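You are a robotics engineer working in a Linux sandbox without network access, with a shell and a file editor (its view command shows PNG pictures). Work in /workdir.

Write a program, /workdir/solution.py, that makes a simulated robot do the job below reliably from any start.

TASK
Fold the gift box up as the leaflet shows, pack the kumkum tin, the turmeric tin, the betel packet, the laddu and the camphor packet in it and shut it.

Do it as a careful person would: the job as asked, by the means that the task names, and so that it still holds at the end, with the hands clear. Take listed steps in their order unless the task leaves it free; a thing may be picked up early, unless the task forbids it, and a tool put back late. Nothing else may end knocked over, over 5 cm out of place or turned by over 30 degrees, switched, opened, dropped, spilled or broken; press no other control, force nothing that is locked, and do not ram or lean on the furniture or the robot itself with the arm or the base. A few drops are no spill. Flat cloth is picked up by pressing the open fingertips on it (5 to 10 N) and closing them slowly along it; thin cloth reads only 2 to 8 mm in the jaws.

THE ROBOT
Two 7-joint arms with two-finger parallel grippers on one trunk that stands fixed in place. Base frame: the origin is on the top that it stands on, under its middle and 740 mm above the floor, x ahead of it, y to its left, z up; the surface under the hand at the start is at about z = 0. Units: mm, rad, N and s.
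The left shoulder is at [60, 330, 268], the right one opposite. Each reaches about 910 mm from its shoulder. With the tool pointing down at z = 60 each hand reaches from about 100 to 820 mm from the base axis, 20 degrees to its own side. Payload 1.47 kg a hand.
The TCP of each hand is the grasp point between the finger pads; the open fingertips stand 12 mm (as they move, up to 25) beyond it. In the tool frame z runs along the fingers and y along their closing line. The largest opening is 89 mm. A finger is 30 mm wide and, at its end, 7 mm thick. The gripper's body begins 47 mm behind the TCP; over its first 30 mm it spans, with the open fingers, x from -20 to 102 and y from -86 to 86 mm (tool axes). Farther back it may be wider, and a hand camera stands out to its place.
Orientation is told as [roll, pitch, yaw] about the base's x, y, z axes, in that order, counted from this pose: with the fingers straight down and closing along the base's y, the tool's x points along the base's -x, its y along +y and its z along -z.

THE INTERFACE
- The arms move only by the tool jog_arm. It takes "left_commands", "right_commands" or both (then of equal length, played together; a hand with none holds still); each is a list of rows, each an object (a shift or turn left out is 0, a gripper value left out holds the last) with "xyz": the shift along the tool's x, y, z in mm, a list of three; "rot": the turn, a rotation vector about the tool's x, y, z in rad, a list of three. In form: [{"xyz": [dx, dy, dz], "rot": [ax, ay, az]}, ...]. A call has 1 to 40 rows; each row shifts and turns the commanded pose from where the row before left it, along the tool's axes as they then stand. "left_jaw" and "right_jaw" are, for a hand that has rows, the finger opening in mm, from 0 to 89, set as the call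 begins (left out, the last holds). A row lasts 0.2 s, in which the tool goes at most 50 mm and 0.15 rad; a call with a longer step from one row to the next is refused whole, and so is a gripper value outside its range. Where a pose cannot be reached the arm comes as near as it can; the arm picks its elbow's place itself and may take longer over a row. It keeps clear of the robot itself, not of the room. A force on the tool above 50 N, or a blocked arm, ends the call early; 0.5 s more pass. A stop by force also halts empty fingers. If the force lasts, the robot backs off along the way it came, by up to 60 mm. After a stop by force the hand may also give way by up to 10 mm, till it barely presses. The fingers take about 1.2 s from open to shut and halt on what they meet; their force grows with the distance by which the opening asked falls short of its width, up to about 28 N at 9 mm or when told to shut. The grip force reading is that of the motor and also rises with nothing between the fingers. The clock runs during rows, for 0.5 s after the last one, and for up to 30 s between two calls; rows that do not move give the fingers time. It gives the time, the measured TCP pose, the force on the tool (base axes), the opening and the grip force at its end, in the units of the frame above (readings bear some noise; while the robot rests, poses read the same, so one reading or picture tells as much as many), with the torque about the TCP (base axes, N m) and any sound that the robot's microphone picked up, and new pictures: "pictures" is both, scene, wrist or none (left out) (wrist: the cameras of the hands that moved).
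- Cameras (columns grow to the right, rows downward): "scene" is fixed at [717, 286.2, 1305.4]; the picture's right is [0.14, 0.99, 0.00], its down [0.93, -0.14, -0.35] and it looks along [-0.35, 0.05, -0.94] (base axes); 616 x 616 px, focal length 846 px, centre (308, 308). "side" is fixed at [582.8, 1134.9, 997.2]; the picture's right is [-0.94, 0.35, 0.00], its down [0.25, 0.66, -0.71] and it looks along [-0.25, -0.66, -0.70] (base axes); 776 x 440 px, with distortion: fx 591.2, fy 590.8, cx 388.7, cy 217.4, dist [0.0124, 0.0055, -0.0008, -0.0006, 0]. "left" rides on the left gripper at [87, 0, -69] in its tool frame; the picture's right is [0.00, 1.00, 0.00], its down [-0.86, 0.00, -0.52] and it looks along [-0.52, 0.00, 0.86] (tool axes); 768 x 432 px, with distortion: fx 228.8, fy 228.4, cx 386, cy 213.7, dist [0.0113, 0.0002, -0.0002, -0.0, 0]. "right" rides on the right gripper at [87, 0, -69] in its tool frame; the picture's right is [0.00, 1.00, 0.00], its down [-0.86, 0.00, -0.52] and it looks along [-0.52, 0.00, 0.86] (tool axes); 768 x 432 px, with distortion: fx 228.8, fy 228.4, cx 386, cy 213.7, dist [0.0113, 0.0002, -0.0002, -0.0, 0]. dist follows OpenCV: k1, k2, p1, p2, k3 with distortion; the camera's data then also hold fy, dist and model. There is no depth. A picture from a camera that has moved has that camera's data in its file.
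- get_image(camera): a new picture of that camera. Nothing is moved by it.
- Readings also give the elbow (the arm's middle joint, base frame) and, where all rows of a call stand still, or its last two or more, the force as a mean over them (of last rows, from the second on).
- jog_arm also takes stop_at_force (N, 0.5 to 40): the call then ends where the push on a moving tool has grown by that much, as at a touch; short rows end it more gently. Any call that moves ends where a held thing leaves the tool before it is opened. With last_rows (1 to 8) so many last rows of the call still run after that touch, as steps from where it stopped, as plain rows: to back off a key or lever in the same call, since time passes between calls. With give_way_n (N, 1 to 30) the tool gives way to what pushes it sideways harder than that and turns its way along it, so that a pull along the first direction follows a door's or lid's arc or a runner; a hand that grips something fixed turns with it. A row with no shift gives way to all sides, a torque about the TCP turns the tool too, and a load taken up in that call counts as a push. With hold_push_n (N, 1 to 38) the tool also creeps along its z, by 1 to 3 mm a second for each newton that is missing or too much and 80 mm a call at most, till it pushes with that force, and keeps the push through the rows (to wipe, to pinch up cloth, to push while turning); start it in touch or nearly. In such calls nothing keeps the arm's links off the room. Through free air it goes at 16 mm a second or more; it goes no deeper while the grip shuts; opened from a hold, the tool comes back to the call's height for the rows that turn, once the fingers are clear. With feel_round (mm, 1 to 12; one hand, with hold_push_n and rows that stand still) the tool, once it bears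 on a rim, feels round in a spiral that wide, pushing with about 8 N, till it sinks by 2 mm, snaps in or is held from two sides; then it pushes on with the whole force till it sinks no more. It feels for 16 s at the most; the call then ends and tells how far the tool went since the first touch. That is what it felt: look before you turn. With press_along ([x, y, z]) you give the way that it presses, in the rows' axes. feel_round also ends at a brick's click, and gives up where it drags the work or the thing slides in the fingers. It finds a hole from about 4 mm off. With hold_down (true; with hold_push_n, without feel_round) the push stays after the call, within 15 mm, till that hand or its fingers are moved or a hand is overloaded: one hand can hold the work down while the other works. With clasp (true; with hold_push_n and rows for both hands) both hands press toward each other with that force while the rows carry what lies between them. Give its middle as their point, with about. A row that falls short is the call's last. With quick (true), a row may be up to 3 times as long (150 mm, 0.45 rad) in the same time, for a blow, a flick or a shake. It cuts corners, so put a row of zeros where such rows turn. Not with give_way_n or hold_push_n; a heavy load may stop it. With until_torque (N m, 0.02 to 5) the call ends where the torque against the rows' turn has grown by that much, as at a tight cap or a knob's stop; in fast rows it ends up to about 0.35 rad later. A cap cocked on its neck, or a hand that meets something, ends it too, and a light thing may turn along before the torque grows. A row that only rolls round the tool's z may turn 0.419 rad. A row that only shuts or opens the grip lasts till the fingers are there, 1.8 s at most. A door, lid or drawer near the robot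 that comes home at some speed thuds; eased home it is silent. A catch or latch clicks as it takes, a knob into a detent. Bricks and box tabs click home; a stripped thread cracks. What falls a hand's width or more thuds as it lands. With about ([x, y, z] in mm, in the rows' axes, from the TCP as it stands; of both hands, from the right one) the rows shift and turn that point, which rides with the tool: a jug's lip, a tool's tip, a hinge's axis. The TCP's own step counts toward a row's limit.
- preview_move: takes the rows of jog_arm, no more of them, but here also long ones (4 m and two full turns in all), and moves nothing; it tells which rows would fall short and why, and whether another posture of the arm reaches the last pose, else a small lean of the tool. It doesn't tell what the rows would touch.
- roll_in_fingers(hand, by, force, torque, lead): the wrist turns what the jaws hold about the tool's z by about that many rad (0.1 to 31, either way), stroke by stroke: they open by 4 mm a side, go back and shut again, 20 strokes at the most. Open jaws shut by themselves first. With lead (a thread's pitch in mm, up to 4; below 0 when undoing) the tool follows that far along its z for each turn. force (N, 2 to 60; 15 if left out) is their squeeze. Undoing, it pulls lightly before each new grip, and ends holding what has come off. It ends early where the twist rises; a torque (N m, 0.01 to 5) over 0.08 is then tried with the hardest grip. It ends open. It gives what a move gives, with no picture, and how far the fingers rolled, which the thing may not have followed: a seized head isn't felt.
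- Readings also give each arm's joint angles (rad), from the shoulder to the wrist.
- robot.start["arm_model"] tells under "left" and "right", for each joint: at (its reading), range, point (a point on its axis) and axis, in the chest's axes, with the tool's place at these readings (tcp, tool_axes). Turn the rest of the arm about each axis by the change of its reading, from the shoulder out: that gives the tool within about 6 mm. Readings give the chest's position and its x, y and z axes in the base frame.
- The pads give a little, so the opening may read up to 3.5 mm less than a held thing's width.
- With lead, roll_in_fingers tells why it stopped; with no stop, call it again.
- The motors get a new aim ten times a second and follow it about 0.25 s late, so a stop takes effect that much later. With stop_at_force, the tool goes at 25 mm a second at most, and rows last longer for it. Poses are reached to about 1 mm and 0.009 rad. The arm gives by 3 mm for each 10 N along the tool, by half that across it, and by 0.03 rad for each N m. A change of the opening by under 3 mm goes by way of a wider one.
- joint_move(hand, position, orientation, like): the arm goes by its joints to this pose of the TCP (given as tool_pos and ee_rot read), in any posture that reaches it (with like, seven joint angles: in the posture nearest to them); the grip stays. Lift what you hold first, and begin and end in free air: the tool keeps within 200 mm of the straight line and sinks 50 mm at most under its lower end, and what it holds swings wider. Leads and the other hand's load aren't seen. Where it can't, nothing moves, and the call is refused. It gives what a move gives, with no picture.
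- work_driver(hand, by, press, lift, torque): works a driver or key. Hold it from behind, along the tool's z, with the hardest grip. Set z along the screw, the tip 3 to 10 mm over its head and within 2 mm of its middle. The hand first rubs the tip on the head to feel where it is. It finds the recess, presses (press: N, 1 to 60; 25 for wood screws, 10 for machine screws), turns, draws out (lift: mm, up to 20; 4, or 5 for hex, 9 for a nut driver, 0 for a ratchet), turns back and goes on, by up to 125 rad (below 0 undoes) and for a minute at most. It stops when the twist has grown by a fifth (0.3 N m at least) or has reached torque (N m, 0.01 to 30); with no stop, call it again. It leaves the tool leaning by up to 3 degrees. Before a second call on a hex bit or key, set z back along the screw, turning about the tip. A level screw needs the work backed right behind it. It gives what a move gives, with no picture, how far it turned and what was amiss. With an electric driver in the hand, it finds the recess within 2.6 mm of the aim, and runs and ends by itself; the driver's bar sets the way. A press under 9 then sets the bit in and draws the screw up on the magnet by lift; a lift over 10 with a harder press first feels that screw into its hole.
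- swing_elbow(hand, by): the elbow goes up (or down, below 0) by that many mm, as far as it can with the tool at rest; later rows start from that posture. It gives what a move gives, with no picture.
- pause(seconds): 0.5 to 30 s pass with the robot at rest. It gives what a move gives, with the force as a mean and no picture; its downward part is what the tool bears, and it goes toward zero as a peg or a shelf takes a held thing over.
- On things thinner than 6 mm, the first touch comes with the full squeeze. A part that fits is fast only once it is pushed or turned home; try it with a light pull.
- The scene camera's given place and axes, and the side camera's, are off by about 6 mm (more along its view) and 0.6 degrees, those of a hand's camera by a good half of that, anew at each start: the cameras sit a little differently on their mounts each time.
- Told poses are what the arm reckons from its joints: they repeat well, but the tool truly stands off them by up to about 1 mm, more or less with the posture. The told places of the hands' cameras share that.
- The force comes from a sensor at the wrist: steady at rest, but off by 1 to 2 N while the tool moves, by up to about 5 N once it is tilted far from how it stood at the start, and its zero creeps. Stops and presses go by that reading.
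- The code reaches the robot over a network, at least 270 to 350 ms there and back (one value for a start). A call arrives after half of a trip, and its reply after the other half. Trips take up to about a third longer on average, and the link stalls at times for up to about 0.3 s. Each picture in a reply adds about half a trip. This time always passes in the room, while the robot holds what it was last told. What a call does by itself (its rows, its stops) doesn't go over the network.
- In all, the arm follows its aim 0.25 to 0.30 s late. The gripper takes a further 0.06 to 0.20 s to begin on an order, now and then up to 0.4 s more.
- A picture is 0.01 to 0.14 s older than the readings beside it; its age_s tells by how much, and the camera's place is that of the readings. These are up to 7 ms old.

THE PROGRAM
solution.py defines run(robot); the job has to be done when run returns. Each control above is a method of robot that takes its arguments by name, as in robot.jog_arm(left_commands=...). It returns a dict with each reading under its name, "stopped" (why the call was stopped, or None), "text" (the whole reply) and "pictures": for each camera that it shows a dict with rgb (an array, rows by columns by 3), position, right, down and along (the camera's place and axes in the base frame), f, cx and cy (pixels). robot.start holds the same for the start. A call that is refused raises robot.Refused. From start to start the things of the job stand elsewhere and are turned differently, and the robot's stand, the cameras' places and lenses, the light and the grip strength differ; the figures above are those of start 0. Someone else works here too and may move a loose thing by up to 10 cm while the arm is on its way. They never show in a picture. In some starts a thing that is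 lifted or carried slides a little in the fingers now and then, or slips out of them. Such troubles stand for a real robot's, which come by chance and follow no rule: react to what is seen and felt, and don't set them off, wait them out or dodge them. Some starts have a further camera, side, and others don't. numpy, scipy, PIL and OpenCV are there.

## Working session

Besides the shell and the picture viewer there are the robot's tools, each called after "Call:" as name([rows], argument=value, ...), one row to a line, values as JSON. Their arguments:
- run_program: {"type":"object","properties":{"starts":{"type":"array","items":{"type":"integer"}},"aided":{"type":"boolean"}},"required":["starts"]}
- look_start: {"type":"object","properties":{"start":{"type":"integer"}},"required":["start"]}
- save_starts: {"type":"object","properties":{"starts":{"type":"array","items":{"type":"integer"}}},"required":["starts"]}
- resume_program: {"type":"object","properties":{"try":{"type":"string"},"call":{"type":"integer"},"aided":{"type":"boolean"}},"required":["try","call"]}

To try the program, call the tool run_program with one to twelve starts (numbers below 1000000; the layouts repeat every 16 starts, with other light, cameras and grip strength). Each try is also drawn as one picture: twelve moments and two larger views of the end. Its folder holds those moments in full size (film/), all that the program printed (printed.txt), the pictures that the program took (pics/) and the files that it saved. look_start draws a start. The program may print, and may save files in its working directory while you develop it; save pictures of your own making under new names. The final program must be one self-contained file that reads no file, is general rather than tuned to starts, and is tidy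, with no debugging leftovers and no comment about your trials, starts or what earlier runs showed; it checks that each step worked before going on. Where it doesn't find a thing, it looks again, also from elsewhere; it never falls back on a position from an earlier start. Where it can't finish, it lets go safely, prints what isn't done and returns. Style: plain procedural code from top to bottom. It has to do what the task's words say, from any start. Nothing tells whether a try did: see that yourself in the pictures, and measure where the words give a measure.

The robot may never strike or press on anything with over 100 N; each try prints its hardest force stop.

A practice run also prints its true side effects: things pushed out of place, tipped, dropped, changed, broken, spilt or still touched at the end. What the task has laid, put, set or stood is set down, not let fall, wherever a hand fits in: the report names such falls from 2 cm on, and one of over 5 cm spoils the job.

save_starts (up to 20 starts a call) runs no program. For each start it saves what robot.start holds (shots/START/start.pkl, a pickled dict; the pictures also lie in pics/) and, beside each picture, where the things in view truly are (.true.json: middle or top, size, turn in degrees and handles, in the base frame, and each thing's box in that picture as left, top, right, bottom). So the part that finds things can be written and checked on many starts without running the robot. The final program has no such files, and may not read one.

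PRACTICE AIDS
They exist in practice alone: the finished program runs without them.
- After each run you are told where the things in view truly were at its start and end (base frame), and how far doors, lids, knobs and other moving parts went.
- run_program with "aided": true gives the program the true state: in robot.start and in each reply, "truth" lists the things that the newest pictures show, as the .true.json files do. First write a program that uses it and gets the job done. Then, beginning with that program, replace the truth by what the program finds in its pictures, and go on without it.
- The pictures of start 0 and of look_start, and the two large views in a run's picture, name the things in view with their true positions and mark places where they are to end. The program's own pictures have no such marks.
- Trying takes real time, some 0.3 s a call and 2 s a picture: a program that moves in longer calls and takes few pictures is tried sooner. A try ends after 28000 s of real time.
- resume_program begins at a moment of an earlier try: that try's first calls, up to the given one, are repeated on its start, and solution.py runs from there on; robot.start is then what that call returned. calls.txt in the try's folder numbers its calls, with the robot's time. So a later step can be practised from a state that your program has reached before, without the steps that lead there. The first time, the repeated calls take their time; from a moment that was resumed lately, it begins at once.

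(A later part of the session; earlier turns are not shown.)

Call:
run_program(starts=[6,12,0], aided=true)

```text
start 6: the program ran to its end; ended at 828 s after 533 calls; force stops 0; side effects: none; picture: runs/079_start6/film.png
truly, at the start (base frame, mm): gift box middle [587.0, 462.0, 2.0], turned -127.0 degrees; kumkum tin middle [439.0, 122.0, 19.0], turned 19.0 degrees; gift box inside top [588.0, 461.0, 3.0], turned -127.0 degrees; turmeric tin middle [507.0, 169.0, 19.0], turned 23.0 degrees; betel packet middle [360.0, 256.0, 19.0], turned 31.0 degrees; laddu middle [435.0, 211.0, 24.0], turned 27.0 degrees; camphor packet middle [434.0, 302.0, 19.0], turned 35.0 degrees; gift box right front ear middle [439.0, 415.0, 2.0], turned to -0.0 degrees (shut 90.0, open 0.0); gift box inner wall middle [470.0, 551.0, 2.0], turned to -0.0 degrees (shut 90.0, open 0.0); gift box wall top middle [492.0, 534.0, 2.0], turned to -0.0 degrees (shut 90.0, open 0.0); gift box front wall middle [515.0, 516.0, 2.0], turned to -0.0 degrees (shut 90.0, open 0.0); gift box right side middle [510.0, 361.0, 2.0], turned to 0.0 degrees (shut 90.0, open 0.0); gift box left front ear middle [592.0, 618.0, 2.0], turned to -0.0 degrees (shut 90.0, open 0.0); gift box leaflet middle [459.0, 803.0, 133.0], turned 36.0 degrees; purple felt board middle [435.0, 211.0, 5.0], turned 29.0 degrees; gift box right back ear middle [582.0, 307.0, 2.0], turned to 0.0 degrees (shut 90.0, open 0.0)
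truly, at the end (base frame, mm): gift box middle [626.0, 625.0, 2.0], turned -83.0 degrees; kumkum tin middle [439.0, 122.0, 19.0], turned 19.0 degrees; gift box inside top [627.0, 625.0, 3.0], turned -83.0 degrees; turmeric tin middle [507.0, 169.0, 19.0], turned 23.0 degrees; betel packet middle [360.0, 256.0, 19.0], turned 31.0 degrees; laddu middle [435.0, 211.0, 24.0], turned 27.0 degrees; camphor packet middle [434.0, 302.0, 19.0], turned 35.0 degrees; gift box left side middle [611.0, 741.0, 22.0], turned to 53.7 degrees (shut 90.0, open 0.0); gift box left back ear middle [699.0, 752.0, 22.0], turned to 0.0 degrees (shut 90.0, open 0.0); gift box left front ear middle [521.0, 729.0, 22.0], turned to -0.0 degrees (shut 90.0, open 0.0); gift box back wall middle [715.0, 636.0, 2.0], turned to 0.0 degrees (shut 90.0, open 0.0); gift box front wall middle [537.0, 613.0, 2.0], turned to -0.0 degrees (shut 90.0, open 0.0); gift box leaflet middle [444.0, 838.0, 133.0], turned 30.0 degrees; gift box wall top middle [508.0, 610.0, 2.0], turned to 0.1 degrees (shut 90.0, open 0.0); gift box left lid wing middle [787.0, 762.0, 2.0], turned to 0.4 degrees (shut 90.0, open 0.0); gift box inner wall middle [480.0, 606.0, 2.0], turned to -0.1 degrees (shut 90.0, open 0.0)
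truly, parts that move: gift box right front ear turns from 90 (shut) to 0 (open) degrees: -0 at the start, -22.5 to 0.2 on the way, -8.6 at the end; gift box inner wall turns from 90 (shut) to 0 (open) degrees: -0 at the start, -1.2 to 0.1 on the way, -0.1 at the end; gift box wall top turns from 90 (shut) to 0 (open) degrees: -0 at the start, -1.7 to 0.2 on the way, 0.1 at the end; gift box front wall turns from 90 (shut) to 0 (open) degrees: -0 at the start, -4.9 to 0.5 on the way, -0 at the end; gift box right side turns from 90 (shut) to 0 (open) degrees: 0 at the start, 0 to 144.3 on the way, 83 at the end; gift box left front ear turns from 90 (shut) to 0 (open) degrees: -0 at the start, -0 to -0 on the way, -0 at the end; gift box right back ear turns from 90 (shut) to 0 (open) degrees: 0 at the start, -22.5 to 0.3 on the way, -8.7 at the end; gift box left side turns from 90 (shut) to 0 (open) degrees: 0 at the start, 0 to 89.2 on the way, 53.7 at the end
g 1.9 
  505 788s l lift_side/prise_side tip [-112.1   -0.5   29.1] F [ 0.1 -0.4 -0.3] w 88.9 g 0.0 
LOOK 507 ['s', 'l'] [628.3 592.5 276.3] err [0.5 0.2 0.3] share 0.82 hits 179 cpu 0.4 s+=86/83 s-=-0/54
  508 791s l lift_side/gather_side tip [-125.5   -1.    19.1] F [ 0.2 -0.3 -0.2] w 62.8 g 0.1 
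  509 792s l lift_side/gather_side tip [-124.5    1.8    1.8] F [ 3.1 -3.7 10.9] w 64.7 g 4.3 
  510 794s l lift_side/gather_side tip [-122.2    5.3    3.5] F [ 5.3  0.1 12.7] w 3.1 g 16.8 
  511 795s l lift_side/gather_side tip [-125.4   -0.8   15.1] F [ 0.2 -0.1  0.1] w 2.7 g 24.7 
  512 798s l lift_side/let_go tip [-126.    -1.1   27.7] F [-0.1 -0.2  0.4] w 88.9 g 0.0 
  513 800s l let_go/rise tip [-125.9   -0.7  124.2] F [0.2 0.1 0. ] w 88.9 g 0.2 
LOOK 515 ['s', 'l'] [627.6 604.  276.8] err [ 0.   0.6 -0.2] share 0.87 hits 207 cpu 0.2 s+=85 s-=-0/54
  516 802s l lift_side/prise_side tip [-114.4   -0.5  123.8] F [ 0.1  0.1 -0.2] w 88.9 g 0.1 
  517 804s l prise_side/press_down tip [-111.5    0.1    6.4] F [ 0.3 -0.   0.1] w 88.9 g 0.1 
  518 806s l press_down/touch_down tip [-111.6   -0.5    2.5] F [-0.2 -0.5  0.4] w 88.9 g 0.1 stopped in row 5 (left hand): the force on the tool changed 
  519 808s l prise_side/press_down tip [-113.2    0.5    2. ] F [ 0.7 -3.5  6.6] w 89.3 g 0.5 
  520 809s l prise_side/press_down tip [-113.6    0.7    2. ] F [ 0.9 -4.6 12.3] w 89.7 g 1.4 
  521 810s l lift_side/prise_side tip [-114.1    2.6    1.9] F [-0.8 -3.4 14.1] w 75.7 g 6.9 
  522 813s l lift_side/prise_side tip [-107.1    1.5    7.7] F [0.5 0.  3.3] w 74.1 g 1.5 
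  523 815s l lift_side/prise_side tip [-112.6    0.1   29.5] F [-0.3  0.  -0.2] w 88.9 g 0.0 
LOOK 525 ['s', 'l'] [627.3 612.  276.8] err [ 0.   0.3 -0.2] share 0.84 hits 187 cpu 0.2 s+=84/83 s-=-0/54
  526 817s l lift_side/gather_side tip [-126.6   -0.2   19.4] F [-0.  -0.3  0. ] w 62.8 g 0.0 
  527 818s l lift_side/gather_side tip [-126.5    1.9    2.5] F [ 1.7 -2.6  8.7] w 64.0 g 3.3 
  528 820s l lift_side/gather_side tip [-123.7    4.7    3.7] F [ 4.2 -0.   9.6] w 2.7 g 13.0 
  529 823s l lift_side/gather_side tip [-126.3   -0.1   14.6] F [ 0.1 -0.2  0.1] w 2.7 g 24.3 
  530 825s l lift_side/let_go tip [-126.4   -0.1   27.6] F [-0.1 -0.1  0.3] w 88.9 g 0.1 
  531 827s l let_go/rise tip [-125.8    0.1  122.8] F [-0.1 -0.4 -0.3] w 88.9 g 0.0 
LOOK 533 ['s', 'l'] [625.9 625.6 277.2] err [-0.6 -0.1  0.2] share 0.87 hits 206 cpu 0.2 s+=84 s-=-0/54
Not done: a side would not come off the table.
END 533 827s

start 12: the program ran to its end; ended at 112 s after 65 calls; force stops 0; side effects: none; picture: runs/079_start12/film.png
truly, at the start (base frame, mm): gift box middle [246.0, 401.0, 2.0], turned -131.0 degrees; kumkum tin middle [542.0, 375.0, 19.0], turned -8.0 degrees; gift box inside top [247.0, 400.0, 3.0], turned -131.0 degrees; turmeric tin middle [624.0, 386.0, 19.0], turned -4.0 degrees; betel packet middle [533.0, 530.0, 19.0], turned 4.0 degrees; laddu middle [579.0, 456.0, 24.0], turned 0.0 degrees; camphor packet middle [619.0, 538.0, 19.0], turned 8.0 degrees; gift box leaflet middle [500.0, 8.0, 133.0], turned -132.0 degrees; gift box lid flap middle [437.0, 234.0, 2.0], turned to -0.0 degrees (shut 90.0, open 0.0); gift box left back ear middle [396.0, 438.0, 2.0], turned to 0.0 degrees (shut 90.0, open 0.0); gift box left side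 middle [329.0, 497.0, 2.0], turned to 0.0 degrees (shut 90.0, open 0.0); gift box right lid wing middle [303.0, 197.0, 2.0], turned to 0.0 degrees (shut 90.0, open 0.0); gift box left lid wing middle [455.0, 372.0, 2.0], turned to 0.0 degrees (shut 90.0, open 0.0); gift box back wall middle [313.0, 342.0, 2.0], turned to -0.0 degrees (shut 90.0, open 0.0); gift box lid middle [377.0, 286.0, 2.0], turned to -0.0 degrees (shut 90.0, open 0.0); gift box left front ear middle [262.0, 556.0, 2.0], turned to -0.0 degrees (shut 90.0, open 0.0)
truly, at the end (base frame, mm): gift box middle [227.0, 383.0, 2.0], turned -132.0 degrees; kumkum tin middle [542.0, 375.0, 19.0], turned -8.0 degrees; gift box inside top [228.0, 382.0, 3.0], turned -132.0 degrees; turmeric tin middle [624.0, 386.0, 19.0], turned -4.0 degrees; betel packet middle [533.0, 530.0, 19.0], turned 4.0 degrees; laddu middle [579.0, 456.0, 24.0], turned 0.0 degrees; camphor packet middle [619.0, 538.0, 19.0], turned 8.0 degrees; gift box left side middle [310.0, 475.0, 15.0], turned to 31.1 degrees (shut 90.0, open 0.0); gift box left back ear middle [376.0, 415.0, 15.0], turned to 0.0 degrees (shut 90.0, open 0.0); gift box left front ear middle [243.0, 535.0, 15.0], turned to 0.0 degrees (shut 90.0, open 0.0); gift box back wall middle [294.0, 323.0, 2.0], turned to 0.0 degrees (shut 90.0, open 0.0); gift box front wall middle [160.0, 444.0, 2.0], turned to 0.0 degrees (shut 90.0, open 0.0); gift box wall top middle [139.0, 463.0, 2.0], turned to 0.0 degrees (shut 90.0, open 0.0); gift box left lid wing middle [436.0, 351.0, 2.0], turned to 0.1 degrees (shut 90.0, open 0.0); gift box inner wall middle [118.0, 482.0, 2.0], turned to -0.0 degrees (shut 90.0, open 0.0); gift box lid middle [356.0, 267.0, 2.0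], turned to -0.0 degrees (shut 90.0, open 0.0)
truly, parts that move: gift box lid flap turns from 90 (shut) to 0 (open) degrees: -0 at the start, -0 to -0 on the way, -0 at the end; gift box left back ear turns from 90 (shut) to 0 (open) degrees: 0 at the start, 0 to 0 on the way, 0 at the end; gift box left side turns from 90 (shut) to 0 (open) degrees: 0 at the start, 0 to 62 on the way, 31.1 at the end; gift box right lid wing turns from 90 (shut) to 0 (open) degrees: 0 at the start, 0 to 0 on the way, 0 at the end; gift box left lid wing turns from 90 (shut) to 0 (open) degrees: 0 at the start, 0 to 0.1 on the way, 0.1 at the end; gift box back wall turns from 90 (shut) to 0 (open) degrees: -0 at the start, -0 to 0.1 on the way, 0 at the end; gift box lid turns from 90 (shut) to 0 (open) degrees: -0 at the start, -0.1 to -0 on the way, -0 at the end; gift box left front ear turns from 90 (shut) to 0 (open) degrees: -0 at the start, -0 to -0 on the way, 0 at the end
 the tool; 
  48 84s l lift_side/prise_side tip [-106.1   -0.6    8.1] F [ 1.4 -0.1  3.5] w 74.1 g 1.1 
  49 87s l lift_side/prise_side tip [-112.1   -0.2   30.7] F [ 0.4  0.2 -0.1] w 88.7 g 0.1 
LOOK 51 ['s', 'l'] [241.  395.3 228.1] err [-1.  -0.9  0.1] share 0.77 hits 109 cpu 0.3 s-=0/11
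  52 89s l lift_side/gather_side tip [-126.2   -0.2   21.3] F [0.4 0.2 0. ] w 63.5 g 0.1 
  53 91s l lift_side/gather_side tip [-125.9   -0.1    2. ] F [ 2.7 -0.9 10. ] w 64.8 g 3.6 
  54 93s l lift_side/gather_side tip [-132.     0.4    5.6] F [-4.  -3.8 17.8] w 35.6 g 23.4 
  55 95s l lift_side/gather_side tip [-126.6    0.    18.6] F [-0.4 -0.3  5.8] w 16.1 g 27.5 
  56 98s l do/lift_side tip [-113.6   -1.8   35.8] F [ 0.2 -3.3 11.7] w 14.3 g 27.8  left hand out of reach, approached as far as the arm can: row 5 (row 5: joint 4, 7 at its end (1 is at the sho
  57 102s l do/lift_side tip [-109.1   -1.4   43.1] F [0.4 0.3 0.1] w 69.8 g 0.1 
Trying again, as the left hand stopped short: out of reach.
  58 103s l recover/let_go tip [-109.1   -1.4   43.1] F [0.4 0.4 0. ] w 69.8 g 0.0 
  59 104s l let_go/rise tip [-108.9   -0.9   63.1] F [ 0.2  0.2 -0.1] w 69.8 g 0.1  left hand out of reach, approached as far as the arm can: row 1 (row 1: the arm would meet the robot's body; s
STATE 59 104s do(lift_side, lift_ways(flat), [crease_ways([s]) for s in fl
  60 105s l travel/rise tip [-108.9   -0.7   63.1] F [ 0.4  0.1 -0.1] w 69.8 g 0.1  left hand out of reach, approached as far as the arm can: row 1 (row 1: the arm would meet the robot's body; s
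Trying again, as the left hand stopped short: out of reach.
  61 106s l recover/let_go tip [-108.9   -0.7   63.1] F [ 0.3  0.1 -0.1] w 69.8 g 0.1 
  62 108s l let_go/rise tip [-108.9   -0.7   63.1] F [ 0.4  0.1 -0.2] w 69.8 g 0.0  left hand out of reach, approached as far as the arm can: row 1 (row 1: the arm would meet the robot's body; s
STATE 62 108s do(lift_side, lift_ways(flat), [crease_ways([s]) for s in fl
  63 109s l travel/rise tip [-108.9   -0.7   63.1] F [0.5 0.2 0. ] w 69.8 g 0.0  left hand out of reach, approached as far as the arm can: row 1 (row 1: the arm would meet the robot's body; s
Not done: the left hand stopped short: out of reach.
  64 110s l recover/let_go tip [-108.9   -0.7   63.1] F [0.4 0.1 0. ] w 69.8 g 0.2 
  65 111s l let_go/rise tip [-108.9   -0.7   63.1] F [0.4 0.1 0. ] w 69.8 g 0.0  left hand out of reach, approached as far as the arm can: row 1 (row 1: the arm would meet the robot's body; s
END 65 111s

start 0: the program ran to its end; ended at 27 s after 9 calls; force stops 0; side effects: none; picture: runs/079_start0/film.png
truly, at the start (base frame, mm): gift box middle [175.0, 240.0, 2.0], turned -132.0 degrees; kumkum tin middle [404.0, 382.0, 19.0], turned -67.0 degrees; gift box inside top [177.0, 239.0, 3.0], turned -132.0 degrees; turmeric tin middle [456.0, 318.0, 19.0], turned -63.0 degrees; betel packet middle [533.0, 470.0, 19.0], turned -55.0 degrees; laddu middle [493.0, 392.0, 24.0], turned -59.0 degrees; camphor packet middle [584.0, 399.0, 19.0], turned -51.0 degrees; gift box leaflet middle [451.0, -33.0, 133.0], turned -132.0 degrees; gift box lid flap middle [365.0, 71.0, 2.0], turned to 0.0 degrees (shut 90.0, open 0.0); gift box lid middle [305.0, 124.0, 2.0], turned to -0.0 degrees (shut 90.0, open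 0.0); gift box left lid wing middle [385.0, 209.0, 2.0], turned to 0.0 degrees (shut 90.0, open 0.0); gift box right lid wing middle [230.0, 36.0, 2.0], turned to 0.0 degrees (shut 90.0, open 0.0); gift box back wall middle [242.0, 180.0, 2.0], turned to -0.0 degrees (shut 90.0, open 0.0); purple felt board middle [493.0, 392.0, 5.0], turned -57.0 degrees; gift box left back ear middle [327.0, 275.0, 2.0], turned to 0.0 degrees (shut 90.0, open 0.0); gift box left side middle [260.0, 335.0, 2.0], turned to 0.0 degrees (shut 90.0, open 0.0)
truly, at the end (base frame, mm): gift box middle [175.0, 240.0, 2.0], turned -132.0 degrees; kumkum tin middle [404.0, 382.0, 19.0], turned -67.0 degrees; gift box inside top [177.0, 239.0, 3.0], turned -132.0 degrees; turmeric tin middle [456.0, 318.0, 19.0], turned -63.0 degrees; betel packet middle [533.0, 470.0, 19.0], turned -55.0 degrees; laddu middle [493.0, 392.0, 24.0], turned -59.0 degrees; camphor packet middle [584.0, 399.0, 19.0], turned -51.0 degrees; gift box back wall middle [242.0, 180.0, 2.0], turned to -0.0 degrees (shut 90.0, open 0.0); gift box left side middle [260.0, 335.0, 2.0], turned to 0.0 degrees (shut 90.0, open 0.0); gift box front wall middle [108.0, 300.0, 2.0], turned to -0.0 degrees (shut 90.0, open 0.0); gift box left back ear middle [327.0, 275.0, 2.0], turned to 0.0 degrees (shut 90.0, open 0.0); gift box lid middle [305.0, 124.0, 2.0], turned to -0.0 degrees (shut 90.0, open 0.0); gift box right side middle [91.0, 146.0, 2.0], turned to 0.0 degrees (shut 90.0, open 0.0); gift box right back ear middle [157.0, 86.0, 2.0], turned to 0.0 degrees (shut 90.0, open 0.0); gift box wall top middle [87.0, 319.0, 2.0], turned to -0.0 degrees (shut 90.0, open 0.0); gift box left front ear middle [193.0, 395.0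, 2.0], turned to -0.0 degrees (shut 90.0, open 0.0)
truly, parts that move: gift box lid flap turns from 90 (shut) to 0 (open) degrees: 0 at the start, 0 to 0 on the way, 0 at the end; gift box lid turns from 90 (shut) to 0 (open) degrees: -0 at the start, -0 to -0 on the way, -0 at the end; gift box left lid wing turns from 90 (shut) to 0 (open) degrees: 0 at the start, 0 to 0 on the way, 0 at the end; gift box right lid wing turns from 90 (shut) to 0 (open) degrees: 0 at the start, 0 to 0 on the way, 0 at the end; gift box back wall turns from 90 (shut) to 0 (open) degrees: -0 at the start, -0 to -0 on the way, -0 at the end; gift box left back ear turns from 90 (shut) to 0 (open) degrees: 0 at the start, 0 to 0 on the way, 0 at the end; gift box left side turns from 90 (shut) to 0 (open) degrees: 0 at the start, 0 to 0 on the way, 0 at the end; gift box front wall turns from 90 (shut) to 0 (open) degrees: -0 at the start, -0 to -0 on the way, -0 at the end
LOOK 0 ['s', 'l', 'r'] [176.7 237.8 228. ] err [0.5 2.7 0. ] share 0.95 hits 192 cpu 2.5 
ROOM [455.9 -33.6 228. ] 225.0 [499.  388.2 123. ] [176.7 237.8 228. ]
STATE 0 0s do(lift_side, lift_ways(flat), [crease_ways([s]) for s in fl
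PLAN lift 0 room 25 cpu 1.0 ('right', 'floor', 0, 0, 3, array([176.7, 237.8, 228. ]), array([146.7, 207.8, 228. ]))
  1 8s l travel/swing tip [-304.3  -46.4  317.3] F [ 0.5 -0.4 -0.2] w 88.8 g 0.1 
2 REFUSED joint_move it found no way there; nothing moved
  3 16s r travel/swing tip [-12.   31.7 129.2] F [0.2 0.4 0.1] w 88.8 g 0.1  right hand out of reach, approached as far as the arm can: row 34 (row 34: the arm would meet the other arm; s
Trying again, as the right hand stopped short: out of reach.
STATE 3 16s do(lift_side, lift_ways(flat), [crease_ways([s]) for s in fl
PLAN lift 0 room 25 cpu 0.9 ('right', 'floor', 0, 0, 3, array([176.7, 237.8, 228. ]), array([146.7, 207.8, 228. ]))
  4 18s l travel/swing tip [-304.2  -46.6  317.9] F [ 0.1 -0.2  0.1] w 88.8 g 0.0 
5 REFUSED joint_move it found no way there; nothing moved
  6 21s r travel/swing tip [-12.1  31.7 129.4] F [-0.1  0.3  0.2] w 88.8 g 0.1 
Trying again, as the right hand stopped short: out of reach.
STATE 6 21s do(lift_side, lift_ways(flat), [crease_ways([s]) for s in fl
PLAN lift 0 room 25 cpu 0.9 ('right', 'floor', 0, 0, 3, array([176.7, 237.8, 228. ]), array([146.7, 207.8, 228. ]))
  7 24s l travel/swing tip [-304.2  -46.6  317.9] F [-0.  -0.1  0. ] w 88.8 g 0.0 
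8 REFUSED joint_move it found no way there; nothing moved
  9 27s r travel/swing tip [-12.1  31.7 129.4] F [0.  0.3 0.3] w 88.8 g 0.1 
Not done: the right hand stopped short: out of reach.
END 9 27s
```

```bash
cd /workdir; wc -l src/*.py; cat dev2/build.sh; cat src/a_base.py src/b_vision.py
```

```text
  148 src/a_base.py
  243 src/b_vision.py
  103 src/c_arm.py
  179 src/d_move.py
  137 src/e_plan.py
   70 src/f_look.py
  241 src/g_fold.py
  230 src/h_walls.py
   52 src/j_shut.py
   55 src/z_run.py
 1458 total
#!/bin/bash
# build.sh            -> final; build.sh dev [extra.py [state.pkl]] -> with hook
cd /workdir; cat src/*.py > solution.py
if [ "$1" = dev ]; then cat dev2/hook.py >> solution.py; fi
if [ -n "$3" ]; then python3 -c "import sys;print('STATE =',repr(open(sys.argv[1],'rb').read()))" $3 >> solution.py; fi
if [ -n "$2" ]; then cat $2 >> solution.py; fi
python3 -m py_compile solution.py && wc -l solution.py
"""Folds the mailer gift box, packs the five gifts into it and shuts it.

Lengths are in mm and angles in degrees. Poses are 4 x 4 matrices. The box frame has its origin
under the middle of the box floor, with y toward the lid and z up.
"""
from types import SimpleNamespace

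import cv2
import numpy as np
from scipy.sparse import coo_matrix
from scipy.sparse.csgraph import dijkstra
from scipy.spatial.transform import Rotation

HANDS = ("left", "right")
OTHER = {"left": "right", "right": "left"}
X, Y, Z = np.eye(3)

job = SimpleNamespace()  # the robot, its readings and all that has been seen so far


class Stuck(Exception):
    """A step could not be done."""


# ---------------------------------------------------------------- geometry

def sin(angle):
    return np.sin(np.radians(angle))


def cos(angle):
    return np.cos(np.radians(angle))


def wrap(angle):
    return (angle + 180) % 360 - 180


def unit(vector):
    return vector / (np.linalg.norm(vector, axis=-1, keepdims=True) + 1e-9)


def dot(a, b):
    return (a * b).sum(-1)


def heading(vector):
    return np.degrees(np.arctan2(vector[..., 1], vector[..., 0]))


def shift(vector):
    pose = np.eye(4)
    pose[:3, 3] = vector
    return pose


def turn(axis, angle, point=(0, 0, 0)):
    """The motion that turns by angle about the line through point along axis."""
    pose = np.eye(4)
    pose[:3, :3] = Rotation.from_rotvec(np.radians(angle) * unit(np.array(axis, float))).as_matrix()
    pose[:3, 3] = point - pose[:3, :3] @ point
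    return pose


def placed(spots):
    """The poses of things that stand on the table at (x, y, yaw)."""
    spots = np.asarray(spots, float)
    poses = np.tile(np.eye(4), spots.shape[:-1] + (1, 1))
    poses[..., 0, 0] = poses[..., 1, 1] = cos(spots[..., 2])
    poses[..., 1, 0] = sin(spots[..., 2])
    poses[..., 0, 1] = -poses[..., 1, 0]
    poses[..., :2, 3] = spots[..., :2]
    return poses


def carried(poses, points):
    """Points (n x 3) of a thing's own frame, taken to each of its poses."""
    return np.asarray(points, float) @ np.swapaxes(poses[..., :3, :3], -1, -2) + poses[..., None, :3, 3]


def lattice(*ranges):
    return np.stack(np.meshgrid(*ranges, indexing="ij"), -1).reshape(-1, len(ranges)).astype(float)


def rectangle(x0, x1, y0, y1):
    return [(x0, y0), (x1, y0), (x1, y1), (x0, y1)]


def mirrored(half):
    """The outline that a right half makes with its mirror image."""
    return list(half) + [(-x, y) for x, y in half[::-1]]


def rim(outline, spacing, z=0):
    """Points along an outline, and the direction of the outline at each."""
    corners = np.array([(x, y, z) for x, y in outline], float)
    points, directions = [], []
    for a, b in zip(corners, np.roll(corners, -1, 0)):
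        count = int(np.linalg.norm(b - a) / spacing + 0.5)
        points += [a + (b - a) * (k + 0.5) / count for k in range(count)]
        directions += [unit(b - a)] * count
    return np.array(points), np.array(directions)


# ---------------------------------------------------------------- the things

SIDE_X, WALL_Y, WALL_H, CARD = 101.6, 64.0, 51.4, 3.0
LID_Y, FLAP_Y, END_Y, WING_X = 115.0, 233.0, 275.0, 97.0

# Each panel of the blank: its parent, a point of its hinge, the way it points from there, its outline.
PANELS = {
    "floor": (None, None, None, rectangle(-SIDE_X, SIDE_X, -WALL_Y, WALL_Y)),
    "front": ("floor", (0, -WALL_Y), (0, -1), rectangle(-100, 100, -115, -WALL_Y)),
    "top": ("front", (0, -115), (0, -1), rectangle(-99, 99, -122, -115)),
    "inner": ("top", (0, -122), (0, -1), rectangle(-97, 97, -171, -122)),
    "back": ("floor", (0, WALL_Y), (0, 1), rectangle(-100, 100, WALL_Y, LID_Y)),
    "lid": ("back", (0, LID_Y), (0, 1), rectangle(-WING_X, WING_X, LID_Y, FLAP_Y)),
    "flap": ("lid", (0, FLAP_Y), (0, 1), mirrored([(91, FLAP_Y), (81, END_Y)])),
}
for s in (1, -1):
    PANELS["side", s] = ("floor", (s * SIDE_X, 0), (s, 0), rectangle(s * SIDE_X, s * 153, -61, 61))
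    PANELS["wing", s] = ("lid", (s * WING_X, 0), (s, 0), [(s * x, y) for x, y in (
        (WING_X, 118), (115, 128), (130, 146), (140, 170), (140, 209), (WING_X, 226))])
    for t in (1, -1):
        PANELS["ear", s, t] = (("side", s), (0, t * 61), (0, t), [(s * x, t * y) for x, y in (
            (104, 61), (151, 61), (151, 100), (143, 118), (104, 118))])
HINGES = list(PANELS)[1:]
RIMS = {name: rim(panel[3], 10, CARD / 2) for name, panel in PANELS.items()}

BOARD = rectangle(-80, 80, -120, 120)
BOARD_TOP = 9.0
LEAFLET_WIDTH, LEAFLET_DEPTH, LEAFLET_HEIGHT, LEAFLET_TILT = 420.0, 193.0, 265.0, 30.0


def panel_poses(folds):
    """Where each panel is in the box frame when the hinges stand at these angles."""
    poses = {"floor": np.eye(4)}
    for name in HINGES:
        parent, (x, y), (dx, dy), _ = PANELS[name]
        poses[name] = poses[parent] @ turn((dy, -dx, 0), folds[name], (x, y, CARD / 2))
    return poses


def panel_corners(folds):
    return [carried(pose, [(x, y, CARD / 2) for x, y in PANELS[name][3]])
            for name, pose in panel_poses(folds).items()]


# ---------------------------------------------------------------- pictures

CAMERAS = ("scene", "left", "right")
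MOUNT_SPREAD = np.repeat([5.0, 0.5, 3.0, 0.3, 3.0, 0.3], 3)  # each camera's shift and turn on its mount


def prepared(name, picture):
    """Adds the colour measures that do not depend on brightness to a picture."""
    rgb = cv2.GaussianBlur(picture["rgb"].astype(np.float32), (0, 0), 0.7) + 6
    red, green = np.log(rgb[..., 0] / rgb[..., 1]), np.log(rgb[..., 1] / rgb[..., 2])
    return dict(picture, name=name, red=red, green=green, yellow=green - np.abs(red), light=rgb.max(2))


def take(name):
    return prepared(name, job.robot.get_image(camera=name)["pictures"][name])


def camera(picture, mounts=None):
    """The place and the axes of a picture's camera, corrected for how it sits on its mount."""
    at = 6 * CAMERAS.index(picture["name"])
    mount = (job.mounts if mounts is None else mounts)[at:at + 6]
    axes = np.stack([picture["right"], picture["down"], picture["along"]], 1)
    return picture["position"] + axes @ mount[:3], axes @ Rotation.from_rotvec(np.radians(mount[3:])).as_matrix()


def project(picture, points, mounts=None):
    position, axes = camera(picture, mounts)
    local = (points - position) @ axes
    flat = local[..., :2] / np.maximum(local[..., 2:], 5)
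    flat = flat * lens(picture, flat)
    return flat * (picture["f"], picture.get("fy", picture["f"])) + (picture["cx"], picture["cy"])


def lens(picture, flat):
    k1, k2 = picture.get("dist", (0, 0))[:2]
    square = np.minimum(dot(flat, flat), 4)[..., None]
    return 1 + k1 * square + k2 * square ** 2


def unproject(picture, pixels, z):
    """The points at height z that these pixels show."""
    position, axes = camera(picture)
    flat = (np.asarray(pixels, float) - (picture["cx"], picture["cy"])) / (picture["f"], picture.get("fy", picture["f"]))
    flat = flat / lens(picture, flat / lens(picture, flat))
    rays = flat @ axes[:, :2].T + axes[:, 2]
    return position + rays * ((z - position[2]) / np.minimum(rays[..., 2], -1e-3))[..., None]


def sample(image, pixels, outside=0.0):
    """The image's values at an n x m x 2 array of pixels."""
    parts = [cv2.remap(image, np.clip(part, -9, 9999).astype(np.float32), None, cv2.INTER_LINEAR, borderValue=outside)
             for part in np.array_split(pixels, len(pixels) // 30000 + 1)]
    return np.concatenate(parts)


def blobs(mask, least):
    """The middles of a mask's patches, largest first."""
    _, _, stats, middles = cv2.connectedComponentsWithStats(mask.astype(np.uint8))
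    areas = stats[1:, cv2.CC_STAT_AREA]
    return middles[1:][[k for k in np.argsort(-areas) if areas[k] >= least]]


def match(pictures, images, points, weights, spots, steps):
    """Of the spots (x, y, yaw), refined by steps, the one where weighted points best meet the images."""
    for step in (None, *steps):
        if step is not None:
            spots = (spots[np.argsort(-score)[:4], None] + lattice(*[range(-2, 3)] * 3) * step).reshape(-1, 3)
        world = carried(placed(spots), points)
        score = sum(sample(image, project(picture, world)) @ weights for picture, image in zip(pictures, images))
    return spots[score.argmax()], score.max()


def balanced(inside, outside):
    """Points that should and should not show a colour, weighted so that a full match scores 1."""
    weights = [1 / len(inside)] * len(inside) + [-1 / len(outside)] * len(outside)
    return np.concatenate([inside, outside]), np.array(weights)


# ---------------------------------------------------------------- finding the box

def outlines(picture, spot, folds, mounts=None):
    """The mask of where the box would be in a picture."""
    mask = np.zeros(picture["yellow"].shape, np.float32)
    for panel in panel_corners(folds):
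        outline = project(picture, carried(placed(spot), panel), mounts)
        cv2.fillPoly(mask, [np.int32(np.clip(outline, -9999, 9999) * 8)], 1, shift=3)
    return mask


def cover(pictures, spot, folds):
    """How well the box, so placed and folded, covers what is yellow and leaves the rest free."""
    return sum((outlines(picture, spot, folds) * np.where(picture["yellow"] > 0.55, 1, -0.6 * (picture["light"] > 40))).sum()
               for picture in pictures)


def search_box(pictures, folds, near=None):
    """A rough spot of the box, searched near a spot or else about the largest yellow patches."""
    images = [(picture["yellow"] > 0.55).astype(np.float32) for picture in pictures]
    corners = panel_corners(folds)
    inside = np.concatenate([0.8 * panel + 0.2 * panel.mean(0) for panel in corners] + [[panel.mean(0) for panel in corners]])
    shadow = np.zeros((700, 700), np.uint8)
    for panel in corners:
        cv2.fillPoly(shadow, [np.int32(panel[:, :2] + 350)], 1)
    border = cv2.findContours(cv2.dilate(shadow, np.ones((33, 33))), cv2.RETR_EXTERNAL, cv2.CHAIN_APPROX_NONE)[0][0]
    outside = np.pad(border[::28, 0] - 350.0, ((0, 0), (0, 1)))
    if near is None:
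        middles = np.concatenate([unproject(picture, blobs(image, 1000)[:2], 20) for picture, image in zip(pictures, images)])
        spots = middles[:, None] * (1, 1, 0) + lattice(range(-140, 141, 20), range(-140, 141, 20), range(0, 360, 10))
        spots = np.unique(np.round(spots.reshape(-1, 3) / (20, 20, 10)), axis=0) * (20, 20, 10)
    else:
        spots = near + lattice(range(-120, 121, 15), range(-120, 121, 15), range(-35, 36, 7))
    return match(pictures, images, *balanced(inside, outside), spots, [(7, 7, 3), (2, 2, 1)])[0] if len(spots) else None


def box_rims(state):
    """The rims of all panels in the base frame: points, points 1 mm along, and points on the card's face."""
    poses = panel_poses(dict(zip(HINGES, state[3:])))
    rims = [[carried(poses[name], points + offset) for offset in (0, along, Z * CARD / 2)]
            for name, (points, along) in RIMS.items()]
    return carried(placed(state[:3]), np.concatenate(rims, 1))


def box_edges(picture, state, mounts, reach):
    """Follows the box's expected silhouette and finds the yellow edge within reach pixels of it.

    Gives the rim points found, their outward normals, where along these they belong, and at how many points
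    the yellow goes on beyond the silhouette.
    """
    pixels, ahead, face = project(picture, box_rims(state), mounts)
    normals = unit(ahead - pixels)[:, ::-1] * (1, -1)
    covered = outlines(picture, state[:3], dict(zip(HINGES, state[3:])), mounts)
    beside = sample(covered, pixels[:, None] + normals[:, None] * [[-7], [-3], [3], [7]], 0.5)
    outward = np.sign(beside[:, :2].sum(1) - beside[:, 2:].sum(1))
    sought = np.flatnonzero(np.abs(beside[:, :2].sum(1) - beside[:, 2:].sum(1)) > 1.9)
    if len(sought) == 0:
        return sought, np.zeros((0, 2)), np.zeros(0), 0
    normals = (normals * outward[:, None])[sought]
    thickness = np.abs(dot((face - pixels)[sought], normals))
    steps = np.arange(-reach - 3, reach + 4)
    lines = pixels[sought, None] + normals[:, None] * (thickness[:, None] + steps)[..., None]
    yellow = np.clip(sample(picture["yellow"], lines), 0.1, 0.8)
    drop = yellow[:, :-6] + yellow[:, 1:-5] - yellow[:, 5:-1] - yellow[:, 6:]
    best = (drop - 0.01 * np.abs(steps[3:-3])).argmax(1)
    window = np.take_along_axis(yellow, best[:, None] + np.arange(7), 1)
    inner, outer = window[:, 0], window[:, 6]
    edge = steps[best] + ((window[:, 1:6] - outer[:, None]).sum(1) / np.maximum(inner - outer, 0.1)) + 0.5
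    lit = np.take_along_axis(sample(picture["light"], lines), best[:, None] + 6, 1)[:, 0] > 32
    found = (inner > 0.55) & (inner - outer > 0.3) & lit
    goals = dot(pixels[sought], normals) + edge
    return sought[found], normals[found], goals[found], np.sum(yellow[:, reach + 6] > 0.55)


def fit_box(pictures, spot, folds):
    """Fits the box's spot, its hinge angles and the cameras' mounts to the yellow edges in the pictures."""
    expected = np.concatenate([spot, [folds[name] for name in HINGES], job.mounts])
    spread = np.array([40, 40, 20] + [8 if folds[name] > 5 else 1 for name in HINGES])
    size = len(spread)
    prior = np.zeros((len(expected),) * 2)
    prior[:size, :size] = np.diag(spread ** -2.0)
    prior[size:, size:] = job.mount_weight
    values = expected.copy()
    for reach in (14, 14, 9, 6, 4, 3, 3):
        edges = [box_edges(picture, values[:size], values[size:], reach) for picture in pictures]

        def misses(trial):
            points = box_rims(trial[:size])[0]
            return np.concatenate([dot(project(picture, points[index], trial[size:]), normals) - goals
                                   for picture, (index, normals, goals, _) in zip(pictures, edges)])

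        miss = misses(values)
        slopes = np.stack([(misses(values + step) - miss) / 0.05 for step in 0.05 * np.eye(len(values))], 1)
        change = np.zeros(len(values))
        for _ in range(4):
            trust = 1 / (1 + ((miss + slopes @ change) / (0.25 * reach)) ** 2) ** 2 / (0.7 * reach) ** 2
            weight = slopes.T @ (slopes * trust[:, None]) + prior
            change = np.linalg.solve(weight, prior @ (expected - values) - slopes.T @ (trust * miss))
        values += change
    doubt = np.linalg.inv(weight)
    hits = np.sum(np.abs(miss + slopes @ change) < 1.2)
    return SimpleNamespace(
        spot=values[:3], folds=dict(zip(HINGES, values[3:size])), mounts=values[size:],
        mount_weight=np.linalg.inv(doubt[size:, size:]), doubt=np.sqrt(np.diag(doubt))[:size],
        hits=hits, share=hits / (hits + 2 * sum(edge[3] for edge in edges) + 10))


# ---------------------------------------------------------------- finding the leaflet and the board

def on_leaflet(cells):
    """Points of the leaning sheet, given across it and up it from its foot, in the leaflet's frame."""
    return np.array([(u, t * sin(LEAFLET_TILT) - 90, t * cos(LEAFLET_TILT) + 4) for u, t in cells])


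def find_leaflet(pictures):
    """The leaflet's spot, by its two rows of four yellow drawings above a row of two."""
    drawings = [(u, t) for u in (-153, -51, 51, 153) for t in (130, 214)] + [(-102, 45), (102, 45)]
    inside = on_leaflet([(u + du, t + dt) for u, t in drawings for du, dt in ((-20, -6), (20, 6), (0, 14), (0, -14))])
    outside = on_leaflet([(u, t) for u in (-204, -102, 0, 102, 204) for t in (90, 130, 172, 214, 256)]
                         + [(u, t) for u in (-153, -51, 51, 153) for t in (90, 172, 270)]
                         + [(u, 45) for u in (-185, -20, 20, 185)])
    images = [np.clip((picture["yellow"] - 0.15) / 0.25, 0, 1) for picture in pictures]
    spots = []
    for picture in pictures:
        middles = blobs((picture["yellow"] > 0.33) & (picture["light"] > 40), 150)[:14]
        for drawing in on_leaflet(drawings):
            for yaw in range(0, 360, 5):
                spots.append((unproject(picture, middles, drawing[2]) - carried(turn(Z, yaw), [drawing])) * (1, 1, 0) + Z * yaw)
    spots = np.concatenate(spots)
    if len(spots) == 0:
        return None, 0
    return match(pictures, images, *balanced(inside, outside), spots, [(6, 6, 2), (2, 2, 1)])


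def purple(picture):
    return (picture["green"] < -0.15) & (picture["red"] > 0.08) & (picture["red"] < 0.55)


def find_board(pictures):
    images = [purple(picture).astype(np.float32) for picture in pictures]
    middles = np.concatenate([unproject(picture, blobs(image, 300)[:1], BOARD_TOP) for picture, image in zip(pictures, images)])
    if len(middles) == 0:
        return None, 0
    spots = middles[:, None] * (1, 1, 0) + lattice(range(-80, 81, 16), range(-80, 81, 16), range(0, 180, 10))
    inside = np.concatenate([rim(rectangle(-80 + k, 80 - k, -120 + k, 120 - k), 20, BOARD_TOP)[0] for k in (6, 30)])
    outside = rim(rectangle(-88, 88, -128, 128), 20, BOARD_TOP)[0]
    return match(pictures, images, *balanced(inside, outside), spots.reshape(-1, 3), [(5, 5, 3), (2, 2, 1)])


def find_room_bearing(picture, leaflet):
    """The direction of the table's edges and the walls: that of the long straight lines, near the leaflet's own."""
    cells = lattice(range(-700, 701, 4), range(-1000, 301, 4), [0]).reshape(351, -1, 3)
    plain = cv2.erode(np.uint8((picture["yellow"] < 0.33) & ~purple(picture)), np.ones((9, 9)))
    sheet = on_leaflet(rectangle(-230, 230, -20, 320))
    cv2.fillPoly(plain, [np.int32(np.clip(project(picture, carried(placed(leaflet), sheet)), -9999, 9999))], 0)
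    scores = {}
    for yaw in leaflet[2] + np.arange(-15, 16):
        pixels = project(picture, carried(placed([*leaflet[:2], yaw]), cells))
        shade = np.log(sample(picture["light"], pixels, 1.0))
        valid = cv2.erode(sample(np.float32(plain), pixels), np.ones((5, 5))) > 0.99
        lines = [(np.clip(np.gradient(shade, axis=axis), -0.04, 0.04) * valid).sum(1 - axis) for axis in (0, 1)]
        scores[yaw] = sum((np.diff(line) ** 2).sum() for line in lines)
    return max(scores, key=scores.get)
```

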